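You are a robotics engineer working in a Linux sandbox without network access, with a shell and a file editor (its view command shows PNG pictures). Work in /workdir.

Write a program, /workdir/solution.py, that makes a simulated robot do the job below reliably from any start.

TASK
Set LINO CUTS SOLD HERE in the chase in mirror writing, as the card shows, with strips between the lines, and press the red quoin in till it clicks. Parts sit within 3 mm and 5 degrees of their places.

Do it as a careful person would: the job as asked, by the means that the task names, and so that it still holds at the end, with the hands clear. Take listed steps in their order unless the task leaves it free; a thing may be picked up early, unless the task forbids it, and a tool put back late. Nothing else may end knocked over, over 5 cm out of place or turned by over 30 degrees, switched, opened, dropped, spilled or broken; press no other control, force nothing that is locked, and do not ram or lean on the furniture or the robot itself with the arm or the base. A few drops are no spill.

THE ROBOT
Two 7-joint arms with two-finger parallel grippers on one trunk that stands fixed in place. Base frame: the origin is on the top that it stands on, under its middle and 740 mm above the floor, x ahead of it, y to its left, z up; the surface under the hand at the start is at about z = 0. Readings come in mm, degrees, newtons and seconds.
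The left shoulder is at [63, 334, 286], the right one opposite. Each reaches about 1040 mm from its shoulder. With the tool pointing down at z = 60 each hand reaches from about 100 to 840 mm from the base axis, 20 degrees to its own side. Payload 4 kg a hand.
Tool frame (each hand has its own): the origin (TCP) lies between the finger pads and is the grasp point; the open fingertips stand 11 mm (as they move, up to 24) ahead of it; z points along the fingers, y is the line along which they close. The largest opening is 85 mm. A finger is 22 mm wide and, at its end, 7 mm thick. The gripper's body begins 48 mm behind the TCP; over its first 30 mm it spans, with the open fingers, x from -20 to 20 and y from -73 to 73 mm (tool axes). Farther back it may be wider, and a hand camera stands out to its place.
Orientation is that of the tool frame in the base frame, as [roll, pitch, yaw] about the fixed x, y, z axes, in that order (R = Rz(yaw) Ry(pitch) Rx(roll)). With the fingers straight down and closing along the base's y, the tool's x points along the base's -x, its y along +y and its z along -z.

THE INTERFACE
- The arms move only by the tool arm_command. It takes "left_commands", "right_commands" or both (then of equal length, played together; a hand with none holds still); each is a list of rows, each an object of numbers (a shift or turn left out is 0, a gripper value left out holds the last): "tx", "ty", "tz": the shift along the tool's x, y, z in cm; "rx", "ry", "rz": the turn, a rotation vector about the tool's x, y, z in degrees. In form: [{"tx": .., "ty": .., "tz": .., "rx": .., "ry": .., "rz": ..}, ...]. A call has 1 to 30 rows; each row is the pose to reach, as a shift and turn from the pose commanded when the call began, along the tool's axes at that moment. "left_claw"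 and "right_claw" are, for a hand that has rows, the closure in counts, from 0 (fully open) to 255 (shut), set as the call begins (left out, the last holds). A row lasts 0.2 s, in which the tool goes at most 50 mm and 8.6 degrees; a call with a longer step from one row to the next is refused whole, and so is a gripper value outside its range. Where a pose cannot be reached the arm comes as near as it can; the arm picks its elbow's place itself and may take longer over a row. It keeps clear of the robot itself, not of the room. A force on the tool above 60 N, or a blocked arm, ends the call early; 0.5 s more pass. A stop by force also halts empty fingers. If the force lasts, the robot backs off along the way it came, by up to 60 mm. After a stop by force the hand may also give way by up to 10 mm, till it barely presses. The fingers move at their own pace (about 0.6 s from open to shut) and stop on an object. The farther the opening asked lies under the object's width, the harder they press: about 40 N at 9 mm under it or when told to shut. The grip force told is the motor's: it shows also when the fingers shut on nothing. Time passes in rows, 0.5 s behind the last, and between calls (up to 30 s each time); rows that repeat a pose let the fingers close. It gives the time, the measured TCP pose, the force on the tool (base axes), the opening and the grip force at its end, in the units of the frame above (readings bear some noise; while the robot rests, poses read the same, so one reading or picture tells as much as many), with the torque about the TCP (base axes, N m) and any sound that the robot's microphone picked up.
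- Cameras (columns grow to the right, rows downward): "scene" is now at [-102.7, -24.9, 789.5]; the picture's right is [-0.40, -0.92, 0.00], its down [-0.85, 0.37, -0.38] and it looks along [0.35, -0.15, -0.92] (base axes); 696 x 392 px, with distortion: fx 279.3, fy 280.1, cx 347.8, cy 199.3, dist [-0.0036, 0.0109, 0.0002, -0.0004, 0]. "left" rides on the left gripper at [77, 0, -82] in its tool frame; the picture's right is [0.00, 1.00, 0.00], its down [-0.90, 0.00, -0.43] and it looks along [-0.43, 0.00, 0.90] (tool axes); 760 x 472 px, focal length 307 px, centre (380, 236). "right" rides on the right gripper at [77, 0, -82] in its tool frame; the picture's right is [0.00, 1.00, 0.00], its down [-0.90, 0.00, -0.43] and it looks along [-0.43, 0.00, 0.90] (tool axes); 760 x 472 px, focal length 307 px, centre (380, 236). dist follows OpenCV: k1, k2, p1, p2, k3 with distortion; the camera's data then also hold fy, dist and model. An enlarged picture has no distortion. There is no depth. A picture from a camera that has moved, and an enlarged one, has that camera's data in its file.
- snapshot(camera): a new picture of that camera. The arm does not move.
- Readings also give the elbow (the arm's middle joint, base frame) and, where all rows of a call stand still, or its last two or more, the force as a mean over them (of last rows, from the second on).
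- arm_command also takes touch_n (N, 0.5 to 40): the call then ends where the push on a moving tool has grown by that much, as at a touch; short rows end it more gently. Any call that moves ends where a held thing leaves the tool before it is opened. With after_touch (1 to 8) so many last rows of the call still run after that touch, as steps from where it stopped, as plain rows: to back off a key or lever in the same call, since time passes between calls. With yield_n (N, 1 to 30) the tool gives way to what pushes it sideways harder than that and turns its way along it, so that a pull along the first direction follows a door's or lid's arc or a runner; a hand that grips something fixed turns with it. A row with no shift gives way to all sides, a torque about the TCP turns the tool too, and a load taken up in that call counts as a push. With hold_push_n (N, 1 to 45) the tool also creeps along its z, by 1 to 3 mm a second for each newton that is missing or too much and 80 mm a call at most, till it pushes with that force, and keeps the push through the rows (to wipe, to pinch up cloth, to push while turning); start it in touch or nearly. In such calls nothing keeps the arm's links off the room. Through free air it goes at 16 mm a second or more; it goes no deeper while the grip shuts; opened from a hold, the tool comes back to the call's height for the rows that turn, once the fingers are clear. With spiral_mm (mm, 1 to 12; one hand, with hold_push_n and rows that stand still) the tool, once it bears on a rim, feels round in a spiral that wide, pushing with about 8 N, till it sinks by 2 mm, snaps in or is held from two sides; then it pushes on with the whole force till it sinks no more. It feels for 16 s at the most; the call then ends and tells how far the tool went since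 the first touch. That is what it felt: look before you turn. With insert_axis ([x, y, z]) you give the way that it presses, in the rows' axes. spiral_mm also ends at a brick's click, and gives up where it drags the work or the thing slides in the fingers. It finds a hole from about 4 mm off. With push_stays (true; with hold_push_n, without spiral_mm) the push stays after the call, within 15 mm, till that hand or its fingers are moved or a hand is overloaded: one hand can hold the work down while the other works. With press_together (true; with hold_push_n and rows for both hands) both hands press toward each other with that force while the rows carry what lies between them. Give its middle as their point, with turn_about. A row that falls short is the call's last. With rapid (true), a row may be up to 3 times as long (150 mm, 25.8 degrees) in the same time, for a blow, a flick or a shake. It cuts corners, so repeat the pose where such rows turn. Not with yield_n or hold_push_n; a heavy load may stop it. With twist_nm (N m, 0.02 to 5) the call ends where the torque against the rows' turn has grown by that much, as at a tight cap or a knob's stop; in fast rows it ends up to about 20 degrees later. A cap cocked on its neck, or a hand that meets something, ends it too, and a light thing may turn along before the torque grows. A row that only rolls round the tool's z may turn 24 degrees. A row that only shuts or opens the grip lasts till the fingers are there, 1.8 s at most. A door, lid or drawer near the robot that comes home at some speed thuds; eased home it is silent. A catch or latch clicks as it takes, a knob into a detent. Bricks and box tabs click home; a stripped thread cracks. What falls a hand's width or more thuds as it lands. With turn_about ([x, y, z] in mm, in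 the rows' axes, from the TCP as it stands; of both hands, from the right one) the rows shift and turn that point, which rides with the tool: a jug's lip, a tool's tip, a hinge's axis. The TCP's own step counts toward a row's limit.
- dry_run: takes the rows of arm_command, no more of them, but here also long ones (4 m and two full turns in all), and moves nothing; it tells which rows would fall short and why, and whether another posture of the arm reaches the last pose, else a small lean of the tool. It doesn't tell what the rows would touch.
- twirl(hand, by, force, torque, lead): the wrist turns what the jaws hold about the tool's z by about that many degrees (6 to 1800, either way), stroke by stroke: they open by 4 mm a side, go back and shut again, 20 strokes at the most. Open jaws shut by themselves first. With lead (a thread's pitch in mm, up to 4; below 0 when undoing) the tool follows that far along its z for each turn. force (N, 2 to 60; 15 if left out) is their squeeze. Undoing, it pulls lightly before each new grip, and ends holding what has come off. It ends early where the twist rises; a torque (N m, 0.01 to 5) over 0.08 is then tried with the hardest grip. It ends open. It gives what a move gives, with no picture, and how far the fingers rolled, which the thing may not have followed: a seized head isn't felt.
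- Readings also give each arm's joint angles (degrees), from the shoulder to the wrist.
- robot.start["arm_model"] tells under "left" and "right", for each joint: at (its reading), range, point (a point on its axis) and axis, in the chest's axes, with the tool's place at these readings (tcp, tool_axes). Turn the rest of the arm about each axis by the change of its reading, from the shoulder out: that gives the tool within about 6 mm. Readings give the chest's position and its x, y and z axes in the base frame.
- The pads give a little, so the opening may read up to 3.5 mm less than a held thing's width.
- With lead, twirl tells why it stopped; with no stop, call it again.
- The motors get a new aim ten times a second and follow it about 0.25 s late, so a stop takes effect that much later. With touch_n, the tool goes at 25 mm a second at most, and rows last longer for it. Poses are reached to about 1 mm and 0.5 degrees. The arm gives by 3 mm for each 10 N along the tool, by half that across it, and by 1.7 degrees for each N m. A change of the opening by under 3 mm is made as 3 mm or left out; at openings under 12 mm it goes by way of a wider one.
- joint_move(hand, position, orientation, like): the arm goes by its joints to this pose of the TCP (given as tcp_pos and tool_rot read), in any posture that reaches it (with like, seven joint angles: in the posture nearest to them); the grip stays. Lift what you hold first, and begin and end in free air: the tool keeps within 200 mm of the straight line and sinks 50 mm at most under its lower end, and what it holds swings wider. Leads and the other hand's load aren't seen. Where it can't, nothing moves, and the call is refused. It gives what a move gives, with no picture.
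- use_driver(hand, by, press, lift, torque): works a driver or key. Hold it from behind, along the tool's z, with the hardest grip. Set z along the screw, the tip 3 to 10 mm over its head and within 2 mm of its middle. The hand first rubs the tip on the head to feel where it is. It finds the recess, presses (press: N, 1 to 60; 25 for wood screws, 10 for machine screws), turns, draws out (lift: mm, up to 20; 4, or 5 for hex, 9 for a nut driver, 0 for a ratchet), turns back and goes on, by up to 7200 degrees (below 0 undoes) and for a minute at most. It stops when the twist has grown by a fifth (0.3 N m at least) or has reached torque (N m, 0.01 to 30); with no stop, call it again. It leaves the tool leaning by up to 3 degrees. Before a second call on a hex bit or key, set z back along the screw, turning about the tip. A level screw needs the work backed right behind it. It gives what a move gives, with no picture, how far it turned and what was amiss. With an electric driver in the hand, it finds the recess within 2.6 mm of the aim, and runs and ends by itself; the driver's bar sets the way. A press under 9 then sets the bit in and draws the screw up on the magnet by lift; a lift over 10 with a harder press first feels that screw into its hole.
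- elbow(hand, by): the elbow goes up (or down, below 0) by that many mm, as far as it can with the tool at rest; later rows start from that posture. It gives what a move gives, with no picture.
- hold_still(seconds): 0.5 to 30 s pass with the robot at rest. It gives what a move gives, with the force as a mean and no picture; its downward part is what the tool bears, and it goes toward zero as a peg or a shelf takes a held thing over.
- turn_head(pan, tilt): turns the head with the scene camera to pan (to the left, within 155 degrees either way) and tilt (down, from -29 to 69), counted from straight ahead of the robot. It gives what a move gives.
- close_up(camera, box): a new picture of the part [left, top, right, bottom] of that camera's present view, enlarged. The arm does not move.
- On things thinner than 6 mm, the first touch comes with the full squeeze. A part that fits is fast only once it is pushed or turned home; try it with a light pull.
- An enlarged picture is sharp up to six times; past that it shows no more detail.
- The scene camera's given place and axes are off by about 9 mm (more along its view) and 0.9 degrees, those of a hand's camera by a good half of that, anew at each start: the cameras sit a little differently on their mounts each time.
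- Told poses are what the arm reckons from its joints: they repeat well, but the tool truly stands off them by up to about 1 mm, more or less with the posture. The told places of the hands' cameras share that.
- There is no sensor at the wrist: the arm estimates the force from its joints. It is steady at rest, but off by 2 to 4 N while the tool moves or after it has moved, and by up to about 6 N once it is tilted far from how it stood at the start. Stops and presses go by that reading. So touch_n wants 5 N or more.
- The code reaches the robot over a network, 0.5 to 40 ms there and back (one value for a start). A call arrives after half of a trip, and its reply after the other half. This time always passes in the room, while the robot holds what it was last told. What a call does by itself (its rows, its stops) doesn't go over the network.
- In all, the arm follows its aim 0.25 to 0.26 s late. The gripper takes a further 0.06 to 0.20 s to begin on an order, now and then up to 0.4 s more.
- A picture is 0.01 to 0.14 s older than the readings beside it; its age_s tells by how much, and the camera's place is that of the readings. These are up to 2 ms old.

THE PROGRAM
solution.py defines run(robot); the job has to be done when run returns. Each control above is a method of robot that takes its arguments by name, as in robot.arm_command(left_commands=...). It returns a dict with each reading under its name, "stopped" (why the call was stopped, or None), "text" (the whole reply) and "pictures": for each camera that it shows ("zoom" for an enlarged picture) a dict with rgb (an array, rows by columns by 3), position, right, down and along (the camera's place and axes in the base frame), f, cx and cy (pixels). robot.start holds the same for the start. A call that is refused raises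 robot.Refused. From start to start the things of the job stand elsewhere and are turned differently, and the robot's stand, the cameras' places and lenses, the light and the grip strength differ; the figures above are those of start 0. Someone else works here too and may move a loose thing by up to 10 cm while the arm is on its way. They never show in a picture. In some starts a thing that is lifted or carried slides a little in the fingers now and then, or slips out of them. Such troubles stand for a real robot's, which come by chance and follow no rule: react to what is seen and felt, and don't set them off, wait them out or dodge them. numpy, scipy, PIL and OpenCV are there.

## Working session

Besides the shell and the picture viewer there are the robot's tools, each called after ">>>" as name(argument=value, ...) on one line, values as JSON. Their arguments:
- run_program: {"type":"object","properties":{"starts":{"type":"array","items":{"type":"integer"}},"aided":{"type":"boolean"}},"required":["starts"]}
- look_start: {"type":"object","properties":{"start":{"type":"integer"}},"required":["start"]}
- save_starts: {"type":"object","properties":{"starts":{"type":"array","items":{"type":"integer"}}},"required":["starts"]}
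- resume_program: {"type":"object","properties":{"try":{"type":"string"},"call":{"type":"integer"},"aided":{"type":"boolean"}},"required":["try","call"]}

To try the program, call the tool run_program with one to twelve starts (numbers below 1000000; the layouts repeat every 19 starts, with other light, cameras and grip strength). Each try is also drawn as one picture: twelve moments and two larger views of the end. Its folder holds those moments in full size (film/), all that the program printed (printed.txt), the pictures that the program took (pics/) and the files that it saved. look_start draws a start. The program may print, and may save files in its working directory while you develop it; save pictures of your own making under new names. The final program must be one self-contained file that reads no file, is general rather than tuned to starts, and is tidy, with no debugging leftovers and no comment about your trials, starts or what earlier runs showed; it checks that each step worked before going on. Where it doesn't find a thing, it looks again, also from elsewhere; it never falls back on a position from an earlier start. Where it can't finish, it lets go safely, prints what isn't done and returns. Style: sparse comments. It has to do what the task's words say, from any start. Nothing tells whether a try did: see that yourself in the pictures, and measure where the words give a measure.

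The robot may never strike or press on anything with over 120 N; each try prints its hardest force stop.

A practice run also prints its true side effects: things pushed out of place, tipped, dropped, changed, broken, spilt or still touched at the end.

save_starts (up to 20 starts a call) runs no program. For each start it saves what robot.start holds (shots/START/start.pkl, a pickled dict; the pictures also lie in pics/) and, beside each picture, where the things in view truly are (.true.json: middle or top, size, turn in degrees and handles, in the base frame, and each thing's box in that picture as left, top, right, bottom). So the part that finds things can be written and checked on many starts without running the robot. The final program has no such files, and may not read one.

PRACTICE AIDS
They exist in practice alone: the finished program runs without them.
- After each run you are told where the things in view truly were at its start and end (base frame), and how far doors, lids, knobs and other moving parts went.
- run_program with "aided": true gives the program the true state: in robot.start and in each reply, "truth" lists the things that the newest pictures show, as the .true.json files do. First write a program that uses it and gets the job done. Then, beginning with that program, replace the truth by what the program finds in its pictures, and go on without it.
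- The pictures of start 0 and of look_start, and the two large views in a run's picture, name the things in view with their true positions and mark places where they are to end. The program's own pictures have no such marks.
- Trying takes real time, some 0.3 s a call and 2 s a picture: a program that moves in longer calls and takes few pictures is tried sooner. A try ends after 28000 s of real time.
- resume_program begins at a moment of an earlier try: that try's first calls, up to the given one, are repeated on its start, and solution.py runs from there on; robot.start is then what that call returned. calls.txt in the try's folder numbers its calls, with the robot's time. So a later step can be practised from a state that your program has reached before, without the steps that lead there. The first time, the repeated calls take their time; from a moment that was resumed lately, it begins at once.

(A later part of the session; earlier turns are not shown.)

View /workdir/pics/a.png

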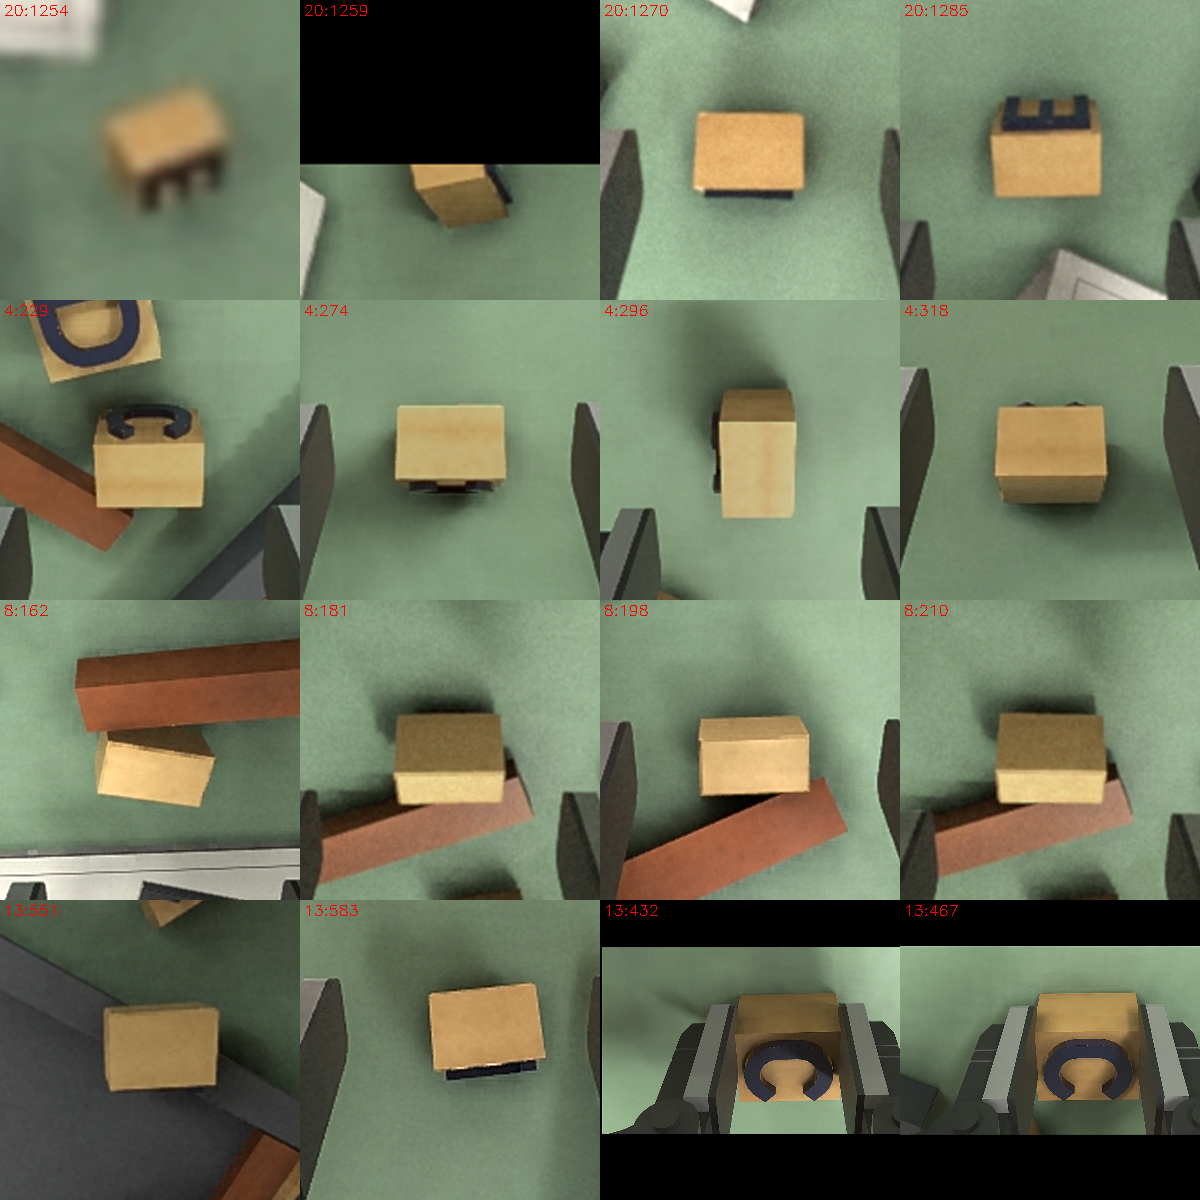

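```bash
cd /workdir; ls; ls dev dev/src; wc -l dev/src/*.py; cat dev/build.py; cat dev/ed.py; cat dev/h.py
```

```text
dev
pics
runs
shots
solution.py
start0
dev:
base.py
build.py
col.py
debug.py
drops.py
ed.py
ends.py
fit0.py
fit1.py
fit2.py
gl.py
h.py
lib.py
m.py
mean.pkl
mock.py
mockall.sh
oldworld
oldworld2
p.py
quoins.pkl
sl.sh
src
src_015
src_016
src_018
src_019
src_020
stats.py
t1.py
t10.py
t11.py
t12.py
t13.py
t14.py
t15.py
t16.py
t2.py
t20.py
t21.py
t22.py
t23.py
t24.py
t25.py
t26.py
t27.py
t28.py
t29.py
t3.py
t30.py
t31.py
t32.py
t33.py
t4.py
t5.py
t6.py
t7.py
t8.py
t9.py
v1_debug.py
world0.pkl
world1.pkl
world10.pkl
world11.pkl
world12.pkl
world13.pkl
world14.pkl
world15.pkl
world16.pkl
world17.pkl
world18.pkl
world2.pkl
world3.pkl
world4.pkl
world5.pkl
world6.pkl
world7.pkl
world8.pkl
world9.pkl

dev/src:
a_model.py
b_vision.py
c_room.py
d_arm.py
e_plan.py
f_job.py
  304 dev/src/a_model.py
  418 dev/src/b_vision.py
  143 dev/src/c_room.py
  275 dev/src/d_arm.py
  128 dev/src/e_plan.py
  526 dev/src/f_job.py
 1794 total
import glob,sys
s=''.join(open(f).read() for f in sorted(glob.glob('/workdir/dev/src/*.py')))
for extra in sys.argv[1:]: s+='\n\n'+open('/workdir/dev/'+extra+'.py').read()
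compile(s,'solution.py','exec'); open('/workdir/solution.py','w').write(s); print(len(s.splitlines()),'lines')
def sub(f,a,b):
    s=open(f).read(); assert s.count(a)==1,(f,a,s.count(a)); open(f,'w').write(s.replace(a,b))
def between(f,a,b,new):
    s=open(f).read(); i=s.index(a); j=s.index(b,i) if b else len(s); open(f,'w').write(s[:i]+new+s[j:])
M='dev/src/a_model.py'; V='dev/src/b_vision.py'; R='dev/src/c_room.py'; A='dev/src/d_arm.py'; P='dev/src/e_plan.py'; J='dev/src/f_job.py'; D='dev/debug.py'
exec(open('/workdir/dev/lib.py').read())
import re
def ctx(run):
    L=open(f'/workdir/runs/{run}/log.txt').read().splitlines(); M=picmap(run); fix={}; side=None
    for l in L:
        if m:=re.search(r'calibrate_hand (left|right)',l): side=m[1]
        if m:=re.search(r'calibrate_hand -> \[(.*?)\] \[(.*?)\]',l): fix[side]=np.array(m[1].split(),float); c=np.array(m[2].split(),float); chase=frame(*c)
        if m:=re.search(r'get_bearings -> scene \[(.*?)\] boards (.*) wall \[(.*?)\]',l): fix['scene']=np.array(m[1].split(),float); B={k:frame(*v) for k,v in eval(m[2],dict(array=np.array)).items()}; wall=frame(*np.array(m[3].split(),float))
    moves=[]; RM=room_of(B); RM.chase=chase; RM.wall=wall
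    for l in L:
        if m:=re.match(r"\[(\d+) \d+s\]     ([lr]) \d+ (?:\{.*?\})? \[(.*?)\] \[(.*?)\] F .* gap ([\d.]+)",l):
            moves.append((int(m[1]),dict(l='left',r='right')[m[2]],frame(*eval(m[3]),*eval(m[4])[::-1]),float(m[5])))
    def view(call):
        f=M[call]; p=loadpic(f); cam=f.split('_')[-1][:-4]; wide=max(k for k in M if k<=call and 'zoom' not in M[k]); 
        P=pickle.load(open(f'/workdir/runs/{run}/poses.pkl','rb')); cam=P[call][1]['camera']
        wide=max(k for k in M if k<=call and M[k].endswith(cam+'.png')); g=white_balance(loadpic(M[wide])['rgb'])
        if cam=='scene': return View(p,fix[cam],g,RM),None
        _,_,tool,gap=[m for m in moves if m[0]<call and m[1]==cam][-1]
        v=View(dict(p,position=apply(tool,CAMERA)),fix[cam],1 if g is None else g,RM); v.hide_fingers(tool,gap); return v,tool
    return dict(room=RM,view=view,L=L,M=M,chase=chase,B=B,wall=wall,fix=fix,moves=moves)
```

```bash
cd /workdir; cat dev/src/a_model.py dev/src/b_vision.py
```

```text
"""Sets LINO CUTS SOLD HERE in the chase, strips between the lines, and presses the quoin in.

Lengths are in mm and angles in degrees; poses are 4x4 matrices. A part's frame lies in the
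middle of its underside, with y toward the top of its letter. The chase's y points to its handle.
"""
import re
from collections import Counter
from contextlib import suppress
from functools import lru_cache
from itertools import groupby, product

import cv2
import numpy as np
from scipy.ndimage import gaussian_filter1d, maximum_filter
from scipy.optimize import least_squares
from scipy.spatial.transform import Rotation

LINES = ("LINO", "CUTS", "SOLD", "HERE")
WIDTH = dict(C=25, D=26, E=23, H=28, I=16, L=24, N=32, O=28, R=26, S=22, T=25, U=28)
BODY, FACE, STROKE = 20.0, 23.0, 4.4
SIZE = {letter: (width, 30, BODY) for letter, width in WIDTH.items()}
SIZE.update(strip=(100, 16, 12), quoin=(100, 22, 12))
KNOB, CHAMFER = (44, 12, 30), 2.0
SYMMETRIC = ("H", "I", "N", "O", "S", "strip", "quoin")
OUTER, INNER, RIM, BED = (64.4, 109.6), (50.7, 96.0), 18.0, 6.0
MARK, HANDLE = -74.2, 142.0
BOARDS, LEAN, PROP = dict(card=(200, 328), sheet=(416, 298)), 30.0, 86.0
SHELF_DEPTH, SHELF_HEIGHT = 150.0, 750.0
DOWN = np.diag([-1.0, 1.0, -1.0, 1.0])


class Trouble(Exception):
    """A step did not work, but may when it is tried again."""


class Blocked(Trouble):
    """An arm does not get to where it is sent."""


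class Lost(Exception):
    """The job cannot go on."""


# ---------------------------------------------------------------- geometry

def frame(x=0.0, y=0.0, z=0.0, yaw=0.0, pitch=0.0, roll=0.0):
    pose = np.eye(4)
    pose[:3, :3] = Rotation.from_euler("xyz", [roll, pitch, yaw], degrees=True).as_matrix()
    pose[:3, 3] = x, y, z
    return pose


def twist(vector):
    pose = frame(*vector[:3])
    pose[:3, :3] = Rotation.from_rotvec(vector[3:], degrees=True).as_matrix()
    return pose


def untwist(pose):
    return np.r_[pose[:3, 3], Rotation.from_matrix(pose[:3, :3]).as_rotvec(degrees=True)]


def relative(base, pose):
    return np.linalg.inv(base) @ pose


def apply(pose, points):
    return np.asarray(points, float) @ pose[:3, :3].T + pose[:3, 3]


def yaw_of(pose):
    return np.degrees(np.arctan2(pose[1, 0], pose[0, 0]))


def apart(a, b):
    return np.linalg.norm(a[:2, 3] - b[:2, 3])


def wrap(angle):
    return (angle + 180) % 360 - 180


def unit(vectors):
    return vectors / np.maximum(np.linalg.norm(vectors, axis=-1, keepdims=True), 1e-9)


def ramp(value, low, high):
    return np.clip((value - low) / (high - low), 0, 1)


def box(pose, low, high, margin):
    return np.linalg.inv(pose), low, high, margin


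def box_distance(points, low, high):
    outside = np.maximum(np.asarray(low) - points, points - np.asarray(high))
    return np.linalg.norm(np.maximum(outside, 0), axis=-1) + np.minimum(outside.max(-1), 0)


def corners(size):
    return np.array(list(product((-0.5, 0.5), (-0.5, 0.5), (0, 1)))) * size


def slant(pose):
    """How far the pose's z axis is from upright."""
    return np.degrees(np.arccos(np.clip(pose[2, 2], -1, 1)))


def fingertip(gap):
    """How far the fingertips stand ahead of the TCP at this opening."""
    return np.sqrt(57.15 ** 2 - (gap / 2 - 4.9) ** 2) - 32.4


# ---------------------------------------------------------------- shapes of the parts

def arc(x, y, rx, ry, start, end):
    angles = np.radians(np.linspace(start, end, 13))
    return list(zip(x + rx * np.cos(angles), y + ry * np.sin(angles)))


def strokes(letter):
    """Middle lines of a letter as it is seen on its block, that is mirrored."""
    a, h, top = WIDTH[letter] / 2 - 4.7, 10.3, 12.5
    side = a + STROKE / 2
    stem, left = [(a, -top), (a, top)], [(-a, -top), (-a, top)]
    hook = [(-6.75, 6.7)] + arc(0, 5.15, a, 5.15, 135, -90)
    bow = [(-8.4, 5.6)] + arc(0, 2.5, a, a, 130, 0)
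    return {
        "C": [bow + [(x, -y) for x, y in bow[::-1]]],
        "D": [stem, [(a, h)] + arc(0, 2, a, a, 90, 180) + arc(0, -2, a, a, 180, 270) + [(a, -h)]],
        "E": [stem, [(a, h), (-side, h)], [(a, 0), (-6.3, 0)], [(a, -h), (-side, -h)]],
        "H": [stem, left, [(-a, 0), (a, 0)]],
        "I": [[(0, -top), (0, top)]],
        "L": [stem, [(a, -h), (-side, -h)]],
        "N": [stem, left, [(-a, -10.5), (a, 10.5)]],
        "O": [arc(0, 1, a, a, 0, 180) + arc(0, -1, a, a, 180, 360) + [(a, 1)]],
        "R": [stem, [(a, h)] + arc(-2.3, 4.7, 5.6, 5.6, 90, 270) + [(a, -0.9)], [(0, -0.9), (-8.8, -11.3)]],
        "S": [hook + [(-x, -y) for x, y in hook[-2::-1]]],
        "T": [[(-side, h), (side, h)], [(0, h), (0, -top)]],
        "U": [[(-a, top)] + arc(0, -1, a, a, 180, 360) + [(a, top)]],
    }[letter]


@lru_cache(None)
def glyph(letter):
    """The letter as a picture of 0.1 mm a pixel; rows run along y and the middle is at 200."""
    picture = np.zeros((401, 401), np.uint8)
    y, x = (np.mgrid[:401, :401] - 200) / 10
    for line in strokes(letter):
        line = np.array(line)
        for start, end in zip(line, line[1:]):
            u, v = unit(end - start)
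            along = (x - start[0]) * u + (y - start[1]) * v
            across = (x - start[0]) * v - (y - start[1]) * u
            picture[(along >= 0) & (along <= np.linalg.norm(end - start)) & (abs(across) <= STROKE / 2)] = 1
        for joint in line[1:-1]:
            picture[np.hypot(x - joint[0], y - joint[1]) <= STROKE / 2] = 1
    return picture.astype(np.float32)


def colour_of(kind):
    return "wood" if kind in WIDTH else kind


def kinds_of(colour):
    return tuple(kind for kind in SIZE if colour_of(kind) == colour)


def height_of(kind):
    return FACE if kind in WIDTH else KNOB[2] if kind == "quoin" else SIZE[kind][2]


def stance(kind, pitch=0, roll=0):
    """The pose of a part that is turned so and lies on the origin."""
    turn = frame(pitch=pitch, roll=roll)
    points = apply(turn, corners((*SIZE[kind][:2], height_of(kind))))
    return frame(*-points.mean(0)[:2], -points[:, 2].min()) @ turn


def stances(kind):
    """All the ways in which a part can lie."""
    turns = [(0, 0), (0, 90)] + [(90, 0), (0, 180)] * (kind in WIDTH) + [(0, -90), (-90, 0)] * (kind not in SYMMETRIC)
    return [stance(kind, *turn) for turn in turns]


class Part:
    def __init__(self, kind, pose):
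        self.kind, self.pose = kind, pose

    def middle(self):
        return apply(self.pose, (0, 0, SIZE[self.kind][2] / 2))

    def turns_needed(self):
        return round(slant(self.pose) / 90)

    def stands_on_table(self):
        return not self.turns_needed() and self.pose[2, 3] < 1

    def solids(self):
        return [SIZE[self.kind], KNOB] if self.kind == "quoin" else [(*SIZE[self.kind][:2], height_of(self.kind))]

    def boxes(self, margin):
        return [box(self.pose, *corners(size)[[0, -1]], margin) for size in self.solids()]

    def outline(self):
        return apply(self.pose, corners(SIZE[self.kind]))

    def distance(self, point):
        return min(box_distance(apply(inverse, point), low, high) for inverse, low, high, _ in self.boxes(0))


def sample(picture, pixels):
    maps = np.asarray(pixels, np.float32).reshape(-1, pixels.shape[-2], 2)
    values = cv2.remap(picture, maps, None, cv2.INTER_LINEAR, borderMode=cv2.BORDER_REPLICATE)
    return values.reshape(pixels.shape[:-1] + picture.shape[2:])


# Mixes of red, green and blue that rise across an edge, going outward.
INTO_WOOD, OFF_WOOD, OFF_RED = (1, -0.2, -0.8), (-1, 0.8, 0.2), (-1, 1.2, 0)
INTO_GREEN, LIGHTER, DARKER = (-0.5, 1, -0.5), (0.33, 0.33, 0.33), (-0.33, -0.33, -0.33)


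def edge(points, normals, near, far, mix):
    """Rows of x, y, the normal, the edge's height on a side facing the camera or away, and the mix."""
    return np.c_[points, normals, np.tile([near, far, *mix], (len(points), 1))]


def rectangle(half_x, half_y, step):
    points, normals = [], []
    for sign in (-1, 1):
        for x in np.linspace(1.5 - half_x, half_x - 1.5, max(8, int(2 * half_x / step))):
            points.append((x, sign * half_y)), normals.append((0, sign))
        for y in np.linspace(1.5 - half_y, half_y - 1.5, max(8, int(2 * half_y / step))):
            points.append((sign * half_x, y)), normals.append((sign, 0))
    return np.array(points), np.array(normals, float)


@lru_cache(None)
def letter_edges(letter):
    soft = cv2.GaussianBlur(glyph(letter), (0, 0), 3)
    contours = cv2.findContours((soft > 0.5).astype(np.uint8), cv2.RETR_LIST, cv2.CHAIN_APPROX_NONE)[0]
    pixels = np.vstack([contour[::8, 0] for contour in contours])
    column, row = pixels.T
    slope = np.stack([part[row, column] for part in np.gradient(soft)[::-1]], axis=1)
    steep = np.linalg.norm(slope, axis=1)
    points = (pixels - unit(slope) * ((soft[row, column] - 0.5) / steep)[:, None] - 200) / 10
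    return edge(points, -unit(slope), BODY, FACE, INTO_WOOD)[steep > 0.93 * np.median(steep)]


@lru_cache(None)
def part_edges(kind):
    x, y, z = SIZE[kind]
    if kind in WIDTH:
        return np.vstack([letter_edges(kind), edge(*rectangle(x / 2, y / 2, 1.5), 0, z, OFF_WOOD)])
    points, normals = rectangle(x / 2, y / 2, 1.5)
    keep, ends = (abs(points[:, 0]) > 30) | (kind == "strip"), normals[:, 0] != 0
    return np.vstack([edge(points[keep], normals[keep], CHAMFER * (kind == "quoin"), z, OFF_RED),
                      edge(points[ends], normals[ends], z, np.nan, DARKER)])


def chase_edges(filled_to=INNER[1]):
    """The top edges of the rim; its foot is lost in shadow."""
    points, normals = rectangle(*OUTER, 2.5)
    free = (normals[:, 1] < 1) | (abs(points[:, 0]) > 40)
    points, normals = points[free], normals[free]
    outer = [edge(points, normals, RIM, np.nan, DARKER), edge(points, normals, np.nan, RIM, INTO_GREEN)]
    points, normals = rectangle(*INNER, 2.5)
    free = (points[:, 1] < filled_to - 25) | (filled_to >= INNER[1])
    return np.vstack(outer + [edge(points[free], normals[free], np.nan, RIM, LIGHTER)])


def on_board(across, up):
    """The points of a grid on a leaning board, in the frame of the middle of its foot."""
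    across, up = np.reshape(np.meshgrid(across, up), (2, -1))
    return np.c_[across, up * np.sin(np.radians(LEAN)), 3 + up * np.cos(np.radians(LEAN))]


def board_corners(name, pose):
    width, height = BOARDS[name]
    return apply(pose, on_board((-width / 2, width / 2), (0, height)))


def board_boxes(boards, margin):
    """The boards with what they lean on: a narrow prop for the card, a full stand for the sheet."""
    boxes = []
    for name, pose in boards.items():
        width, height = BOARDS[name]
        for half, depth in ((width / 2, 130),) if name == "sheet" else ((width / 2, 12), (PROP / 2, 130)):
            boxes.append(box(pose @ frame(roll=-LEAN), (-half, -1.5, 0), (half, depth, height + 5), margin))
    return boxes


def board_marks(name):
    """What a board should show: a colour, 1 for its presence or -1 for its absence, and where."""
    half, sides = BOARDS[name][0] / 2, np.array([[-1], [1]])
    across, up, bar = np.linspace(9 - half, half - 9, 12), np.linspace(10, 170, 6), np.linspace(-58, 58, 6)
    marks = [("paper", 1, on_board(across, (3, 8))), ("table", 1, on_board(across, (-4, -10)) * (1, 2, 0)),
             ("paper", 1, on_board(sides * (half - 3, half - 8), up)),
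             ("paper", -1, on_board(sides * (half + 3, half + 9), up / 2))]
    if name == "sheet":
        pictures = [on_board(x + bar[::2] / 6, y + bar[1::2] / 3) for x, y in ((-153, 218), (-26, 50), (126, 46))]
        return marks + [("paper", 1, on_board((-95, 48, 172), up[:3]))] + [("paper", -1, points) for points in pictures]
    return marks + [("quoin", 1, on_board(bar, (37, 53))), ("strip", 1, on_board(bar, (108, 165, 223))),
                    ("paper", -1, on_board(sides * 72, up + 10))]


# ---------------------------------------------------------------- vision

# How far a fitted pose may shift and turn.
LEVEL, ASKEW, GRIPPED = (15, 15, 0, 0, 0, 30), (15, 15, 12, 20, 20, 30), (5, 1.5, 0, 0, 0, 5)


def white_balance(rgb):
    """Gains that bring the green table to a standard colour; None if too little of it shows."""
    pixels = cv2.blur(rgb, (3, 3))[::3, ::3].reshape(-1, 3).astype(np.float32)
    red, green, blue = pixels.T
    table = (green > 1.05 * red) & (green > 1.06 * blue) & (green > 30)
    if table.mean() < 0.08:
        return None
    return (np.array([135, 160, 128]) / np.median(pixels[table], axis=0)).astype(np.float32)


def colours(rgb):
    """Soft masks of the colours that matter."""
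    red, green, blue = np.moveaxis(rgb + 4, -1, 0)
    a, b = np.log(red / green), np.log(blue / green)
    table = np.minimum(ramp(-a, 0.05, 0.11), ramp(-b, 0.06, 0.14))
    warm, hue = ramp(a - b, 0.22, 0.4) * (1 - table), (green - blue) / np.maximum(red - blue, 1)
    grey, yellow, crimson = 1 - table - warm, ramp(hue, 0.42, 0.5), ramp(-hue, -0.24, -0.16)
    return dict(table=table, wood=warm * yellow, strip=warm * (1 - yellow - crimson), quoin=warm * crimson, grey=grey,
                dark=grey * ramp(-green, -175, -145), paper=grey * ramp(green, 105, 145), bright=(red - 0.6 * blue) / 160)


class View:
    """A picture with its camera, corrected by `fix` in the camera's own axes."""

    def __init__(self, picture, fix, gains, room):
        self.rgb, self.room = picture["rgb"].astype(np.float32) * gains, room
        self.told = frame(*picture["position"])
        self.told[:3, :3] = np.column_stack([picture[axis] for axis in ("right", "down", "along")])
        self.pose = self.told @ twist(fix)
        self.focal = np.array([picture["f"], picture.get("fy", picture["f"])])
        self.centre = np.array([picture["cx"], picture["cy"]]) - 0.5
        self.radial = picture.get("dist", (0, 0))[:2]
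        self.clear = np.zeros(self.rgb.shape[:2], np.float32)
        self.clear[2:-2, 2:-2] = 1

    def project(self, points, pose=None):
        pose = self.pose if pose is None else pose
        local = (points - pose[:3, 3]) @ pose[:3, :3]
        flat = local[..., :2] / np.maximum(local[..., 2:], 1)
        squared = np.minimum((flat ** 2).sum(-1, keepdims=True), 3)
        flat = flat * (1 + self.radial[0] * squared + self.radial[1] * squared ** 2)
        return np.clip(flat * self.focal + self.centre, -9000, 9000)

    def hide_fingers(self, tool, gap):
        tip = fingertip(gap)
        profile = [(11, 0, tip), (11, 8, tip), (9, 16, tip - 12), (12, 0, tip - 38), (9, 22, tip - 36)]
        links = [(18, 12 - gap / 2, -55), (14, 38 - gap / 12, -55), (16, 0, tip - 40), (14, 26, tip - 36)]
        for side, shape in product((-1, 1), (profile, links)):
            points = apply(tool, [(s * x, side * (gap / 2 + y), z) for x, y, z in shape for s in (-1, 1)])
            cv2.fillConvexPoly(self.clear, cv2.convexHull(self.project(points).astype(np.int32)), 0)

    def shows(self, points):
        return sample(self.clear, self.project(np.atleast_2d(points))) > 0.99

    def unscreened(self, points):
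        """Whether the lines of sight through these points miss all that could hide a loose part or pass for one."""
< truncated lines 369-453 >
...pose @ frame(x=shift), (1.2, reaches[-1]), freedom) for shift in (0, -1.6, 1.6, -3.2, 3.2)]
    return max(fits, key=lambda fit: fit[1])


def stencil(kind, x, y):
    """What the colour masks should show over a thing: (mask's name, values, where they count)."""
    def within(half_x, half_y):
        return np.minimum(ramp(half_x - abs(x), -1, 1), ramp(half_y - abs(y), -1, 1))

    if kind == "chase":
        around, whole = within(OUTER[0] + 20, OUTER[1] + 20), within(*OUTER)
        return [("table", 1 - whole, around), ("dark", whole, around - within(*INNER)),
                ("quoin", within(*INNER) * (y < MARK), whole)]
    half_x, half_y = SIZE[kind][0] / 2, SIZE[kind][1] / 2
    if kind in WIDTH:
        ink = sample(cv2.GaussianBlur(glyph(kind), (0, 0), 8), np.dstack([x, y]) * 10 + 200)
        return [("bright", 1 - ink, within(half_x - 0.5, half_y - 0.5)), ("grey", ink, np.hypot(x, y) < 20)]
    return [(kind, within(half_x + 2, half_y + 2), within(half_x + 14, half_y + 14))]


@lru_cache(None)
def templates(kinds, cells, step):
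    x, y = np.meshgrid(*[np.arange(-cells, cells + 1) * step] * 2)
    labels = [(kind, yaw) for kind in kinds for yaw in range(0, 180 if kind in SYMMETRIC else 360, 5)]
    layers = {}
    for kind, yaw in labels:
        c, s = np.cos(np.radians(yaw)), np.sin(np.radians(yaw))
        for name, values, weight in stencil(kind, c * x + s * y, c * y - s * x):
            weight = weight.ravel() / weight.sum()
            values = values.ravel() - values.ravel() @ weight
            layers.setdefault(name, []).append((weight * values / np.sqrt(weight @ values ** 2), weight))
    return labels, {name: np.array(pairs, np.float32).transpose(1, 2, 0).copy() for name, pairs in layers.items()}


def match(view, kinds, centre, half, slack, step):
    """The kind and pose that correlate best with the picture near `centre`, and how well."""
    cells, shifts = round(half / step), round(slack / step)
    labels, layers = templates(kinds, cells, step)
    masks, score = view.from_above(centre, cells + shifts, step), 0
    for name, (values, weight) in layers.items():
        windows = np.lib.stride_tricks.sliding_window_view(masks[name], (2 * cells + 1,) * 2)
        windows = windows.reshape((2 * shifts + 1) ** 2, -1).astype(np.float32)
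        variance = windows ** 2 @ weight - (windows @ weight) ** 2
        score = score + windows @ values / np.sqrt(variance + 2e-3) / len(layers)
    place, best = np.unravel_index(score.argmax(), score.shape)
    row, column = divmod(place, 2 * shifts + 1)
    kind, yaw = labels[best]
    return kind, frame(centre[0] + (column - shifts) * step, centre[1] + (row - shifts) * step, 0, yaw), score.max()


def on_chase(chase, points):
    return (abs(apply(np.linalg.inv(chase), points)[..., :2]) < OUTER).all(-1)


def spots(view, window, chase):
    """Places amid the table's green, or on the chase, that have the colour of a block, a strip or the quoin."""
    low, high = window
    masks = view.from_above(np.r_[(low + high) / 2, 12], np.ceil((high - low) / 6).astype(int), 3.0, only_loose=True)
    table = cv2.blur(masks["table"], (31, 31)) / np.maximum(cv2.blur(masks["seen"], (31, 31)), 0.2)
    table[on_chase(chase, masks["points"])] = 1
    found = []
    for name, least, spacing in (("wood", 0.2, 11), ("strip", 0.25, 21), ("quoin", 0.25, 21)):
        density = cv2.GaussianBlur(masks[name], (0, 0), 3)
        peaks = (density == maximum_filter(density, spacing)) & (density > least) & (table > 0.25)
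        found += [(name, point) for point in masks["points"][peaks]]
    return found


def identify(view, kinds, point, floor=0):
    """The part of one of these kinds that stands face up at a spot, or None; on the chase it may be askew."""
    if kinds == ("quoin",):
        _, share, pose, kind = best_lying(view, kinds, point, (floor,))
        likely, reaches = share > 0.35 and slant(pose) < 45, (4, 2, 1.2)
    else:
        height, window, reaches = (7, (66, 48, 3.0), (7, 4, 2, 1.2)) if "strip" in kinds else (21.5, (21, 13.5, 1.5), (2.5, 1.5, 1))
        kind, pose, score = match(view, kinds, np.r_[point[:2], floor + height], *window)
        likely, pose = score > (0.3 if floor else 0.55), frame(z=floor) @ pose
    if not likely:
        return None
    poses = [pose @ frame(yaw=yaw) for yaw in (range(0, 180, 30) if kind == "O" else [0])]
    fits = [fit_part(view, kind, pose, reaches, LEVEL) for pose in poses]
    fits += [fit_part(view, kind, pose, (4, *reaches), ASKEW) for pose in poses if floor]
    pose, share = max(fits, key=lambda fit: fit[1] + 0.1 * (abs(fit[0][2, 3] - floor) < 1e-3))
    x, y, z = SIZE[kind]
    whole = view.shows(apply(pose, [(i * x / 2, j * y / 3, z) for i, j in product((-1, 1), repeat=2)]))
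    part = Part(kind, pose)
    if share < 0.55 or whole.sum() < 3 or any(other.distance(part.middle()) < 0 for other in view.room.set_parts()):
        return None
    return part


def silhouette(kind, pose, eye, centre, cells, step):
    """A part as it shows on the level plane through `centre`: its body as 1, its letter or knob as 2."""
    def pixels(points):
        rays = apply(pose, points) - eye
        flat = eye + rays * (centre[2] - eye[2]) / rays[:, 2:]
        return np.round(16 * ((flat - centre)[:, :2] / step + cells)).astype(np.int32)

    picture = np.zeros((2 * cells + 1,) * 2, np.uint8)
    body = cv2.convexHull(pixels(corners(SIZE[kind])))
    cv2.fillConvexPoly(picture, body, 1, shift=4)
    if kind == "quoin":
        cv2.fillConvexPoly(picture, cv2.convexHull(pixels(np.maximum(corners(KNOB), (-99, -99, SIZE[kind][2])))), 2, shift=4)
    if kind in WIDTH:
        lines = [pixels(np.c_[line, [(BODY + FACE) / 2] * len(line)]) for line in strokes(kind)]
        cv2.polylines(picture, lines, False, 2, round(3 / step), shift=4)
    if apply(np.linalg.inv(pose), eye)[2] < SIZE[kind][2]:
        cv2.fillConvexPoly(picture, body, 1, shift=4)
    return picture


def cover(view, kind, poses, slack, step):
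    """Of these poses, shifted by up to `slack`, the one that explains most of the colours: that area, its share, the pose."""
    centre = Part(kind, poses[0]).middle()
    cells, shifts = round((36 if kind in WIDTH else 70) / step), round(slack / step)
    masks = view.from_above(centre, cells + shifts, step, only_loose=True)
    evidence = [(2 * masks[name] - masks["seen"]).astype(np.float32) for name in (colour_of(kind), "grey")]
    results = []
    for pose in poses:
        picture = silhouette(kind, pose, view.pose[:3, 3], centre, cells, step)
        score = sum(cv2.matchTemplate(layer, np.float32(picture == value), cv2.TM_CCORR) for value, layer in enumerate(evidence, 1))
        row, column = np.array(np.unravel_index(score.argmax(), score.shape)) - shifts
        results.append((score.max() * step ** 2, score.max() / max(np.count_nonzero(picture), 1), frame(column * step, row * step) @ pose))
    return max(results, key=lambda result: result[0])


def cover_near(view, part, slack):
    pivot = frame(*part.middle())
    return cover(view, part.kind, [pivot @ frame(yaw=yaw) @ relative(pivot, part.pose) for yaw in range(-12, 13, 2)], slack, 1.0)


def best_lying(view, kinds, point, floors):
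    """Like cover, over these kinds in every stance and on every floor; the kind is told last."""
    results, eye = [], view.pose[:3, 3]
    for kind, floor in product(kinds, floors):
        place = point + (eye - point) * (floor + 12 - point[2]) / (eye[2] - point[2])
        for lying in stances(kind):
            poses = [frame(*place[:2], floor, yaw) @ lying for yaw in range(0, 360, 10)]
            rough = cover(view, kind, poses, 16 if kind in WIDTH else 48, 2.0)[2]
            results.append((*cover_near(view, Part(kind, rough), 4), kind))
    return max(results, key=lambda result: result[0])


def find_again(view, part):
    """Brings a part's pose up to date; whether the view shows it near where it was."""
    floors, seen = view.room.floors(part.middle()), None
    if floors[0] or not part.turns_needed():
        seen = identify(view, (part.kind,) if floors[0] else kinds_of(colour_of(part.kind)), part.middle(), floors[0])
    if seen is None and not part.stands_on_table():
        same, other = cover_near(view, part, 14), best_lying(view, [part.kind], part.middle(), floors)
        _, share, pose = other[:3] if other[0] > 1.04 * same[0] else same
        seen = Part(part.kind if share > 0.4 else None, pose)
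    if seen is None:
        pose, share = view.fit(part_edges(part.kind), part.pose, (2.5, 1.5, 1))
        seen = Part(part.kind if share > 0.7 else None, pose)
    if seen.kind == part.kind:
        turned = part.kind in SYMMETRIC and relative(part.pose, seen.pose)[0, 0] < 0
        part.pose = seen.pose @ frame(yaw=180 * turned)
    return seen.kind == part.kind


def sits_at(view, kind, place):
    """Whether the view shows such a part seated at this place in the chase."""
    def band(colour, half, y, z):
        return view.share(colour, apply(place, [(x, y, z) for x in np.linspace(-half, half, 41)])) > 0.6

    if kind == "strip":
        return band("strip", 40, 0, 12) and any(band("grey", 40, -10.5, z) for z in (0, 12))
    if kind == "quoin":
        # Its place is marked in red, so it is known by its bright knob.
        return all(band("paper", 18, y, KNOB[2]) for y in (-2.5, 2.5))
    fits = [view.fit(letter_edges(kind), place @ frame(y=-back), (3, 2, 1.2), (5, 5, 0, 0, 0, 3)) for back in (0, 4)]
    pose, share = max(fits, key=lambda fit: fit[1])
    x, y, _, _, _, yaw = abs(untwist(relative(place, pose)))
    return share > 0.5 and x < 2.6 and y < 2.4 and yaw < (8 if kind in "COS" else 4.5)


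def find_chase(view, near=None, filled_to=INNER[1]):
    """The chase's pose, sought near a place or else at every red spot; None if it does not show."""
    if near is None:
        masks = view.from_above(np.array([450.0, 0, 6]), (130, 170), 5.0)
        density = cv2.GaussianBlur(masks["quoin"], (0, 0), 3) * cv2.blur(masks["dark"], (15, 15))
        places = masks["points"][(density == maximum_filter(density, 25)) & (density > 0.04)]
    else:
        places = [near[:3, 3]]
    matches = [match(view, ("chase",), np.r_[place[:2], 12], 150, 126, 6.0) for place in places]
    _, pose, score = max(matches, key=lambda found: found[2], default=(None, None, 0))
    if score < 0.5:
        return None
    pose, share = view.fit(chase_edges(filled_to), pose, (9, 5, 3, 1.5))
    return pose if share > 0.45 else None


def find_board(view, name):
    """The pose of a leaning board, sought where paper meets table, and how well it fits."""
    above = view.from_above(np.array([500.0, 0, 3]), (160, 200), 5.0)
    foot = (cv2.blur(above["paper"], (9, 9)) > 0.1) & (cv2.blur(above["table"], (9, 9)) > 0.15)
    if name == "card":
        foot &= cv2.blur(above["quoin"], (41, 41)) > 0.02
    origins, yaws = above["points"][::2, ::2][foot[::2, ::2]] * [1, 1, 0], np.arange(0, 360, 4)
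    if not len(origins):
        return None, 0
    masks, counts = colours(cv2.GaussianBlur(view.rgb, (0, 0), 0.6)), view.clear.copy()
    if name == "sheet" and "card" in view.room.boards:
        card = view.project(board_corners("card", view.room.boards["card"]))
        cv2.fillConvexPoly(counts, cv2.convexHull(card.astype(np.int32)), 0)
    for blur, step in ((1.5, 3), (0.7, 1), (0.3, 0)):
        evidence = [(cv2.GaussianBlur(np.float32(sign * (2 * masks[colour] - 1) * counts), (0, 0), blur * view.focal[0] / 280), points)
                    for colour, sign, points in board_marks(name)]
        scores = np.array([np.mean([sample(layer, view.project(origins[:, None] + apply(frame(yaw=yaw), points))).mean(1)
                                    for layer, points in evidence], axis=0) for yaw in yaws])
        i, j = np.unravel_index(scores.argmax(), scores.shape)
        pose, yaws = frame(*origins[j], yaws[i]), yaws[i] + step * np.arange(-2, 2.1, 0.5)
        origins = origins[j] + step * np.array(list(product(range(-6, 7), range(-6, 7), [0])))
    return pose, scores.max()


def table_map(view):
    """Where the table's bare top shows, and the points of that map."""
    masks = view.from_above(np.array([400.0, 0, 0]), (200, 240), 5.0)
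    bare = cv2.morphologyEx((masks["table"] > 0.4).astype(np.uint8), cv2.MORPH_OPEN, np.ones((5, 5), np.uint8))
    count, labels, stats, _ = cv2.connectedComponentsWithStats(bare)
    large = [label for label in range(1, count) if stats[label, cv2.CC_STAT_AREA] > 800]
    return np.isin(labels, large).astype(np.uint8), masks["points"]


def table_outline(view):
    bare, points = table_map(view)
    return cv2.approxPolyDP(cv2.convexHull(points[bare > 0][:, :2].astype(np.float32)), 7, True)[:, 0]


def find_wall(view, boards):
    """The wall stands at the table's edge behind the boards; its frame's y points into it."""
    outline = table_outline(view)
    sides = np.roll(outline, -1, axis=0) - outline
    beyond = outline + sides / 2 + 25 * unit(sides)[:, ::-1] * [1, -1]
    lengths = np.linalg.norm(sides, axis=1) * view.shows(np.c_[beyond, np.zeros(len(beyond))])
    yaws = yaw_of(next(iter(boards.values()))) + np.arange(-35, 35, 0.5)
    off = wrap(4 * (np.degrees(np.arctan2(sides[:, 1], sides[:, 0])) - yaws[:, None])) / 4
    turn = frame(yaw=yaws[(np.exp(-(off / 2.5) ** 2) @ lengths).argmax()])
    tops = [board_corners(name, pose)[:, :2] for name, pose in boards.items()]
    return turn @ frame(y=(np.vstack([outline] + tops) @ turn[:2, 1]).max())


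def calibrate(views, seen, known=None):
    """The camera's correction, the chase's pose and the misfit, from views and the chase as each shows it."""
    edges, chase = chase_edges(), seen[0] if known is None else known
    unknown, spread = np.zeros(9), np.r_[[4] * 3, [0.7] * 3, [50 if known is None else 1e-3] * 3]

    def chase_at(values):
        return chase @ frame(values[6], values[7], 0, values[8])

    poses = [view.fit(edges, pose, (4, 3, 1.5), (50, 50, 5, 1, 1, 30))[0] for view, pose in zip(views, seen)]
    for reach in (2, 2, 1.2):
        found = [view.edge_points(edges, pose, reach)[:3] for view, pose in zip(views, poses)]

        def misfit(values):
            errors = [((view.project(apply(chase_at(values), model), view.told @ twist(values[:6])) - pixels)
                       * across).sum(1) * view.grain(chase[:3, 3]) for view, (model, pixels, across) in zip(views, found)]
            return np.concatenate(errors)

        def cost(values):
            errors = misfit(values)
            return np.r_[errors / np.sqrt(1 + abs(errors) / 0.3), values / spread]

        unknown = least_squares(cost, unknown, x_scale=spread).x
        for view in views:
            view.pose = view.told @ twist(unknown[:6])
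        poses = [view.fit(edges, chase_at(unknown), (3, 1.5))[0] for view in views]
    return unknown[:6], chase_at(unknown), np.percentile(abs(misfit(unknown)), 75)
```

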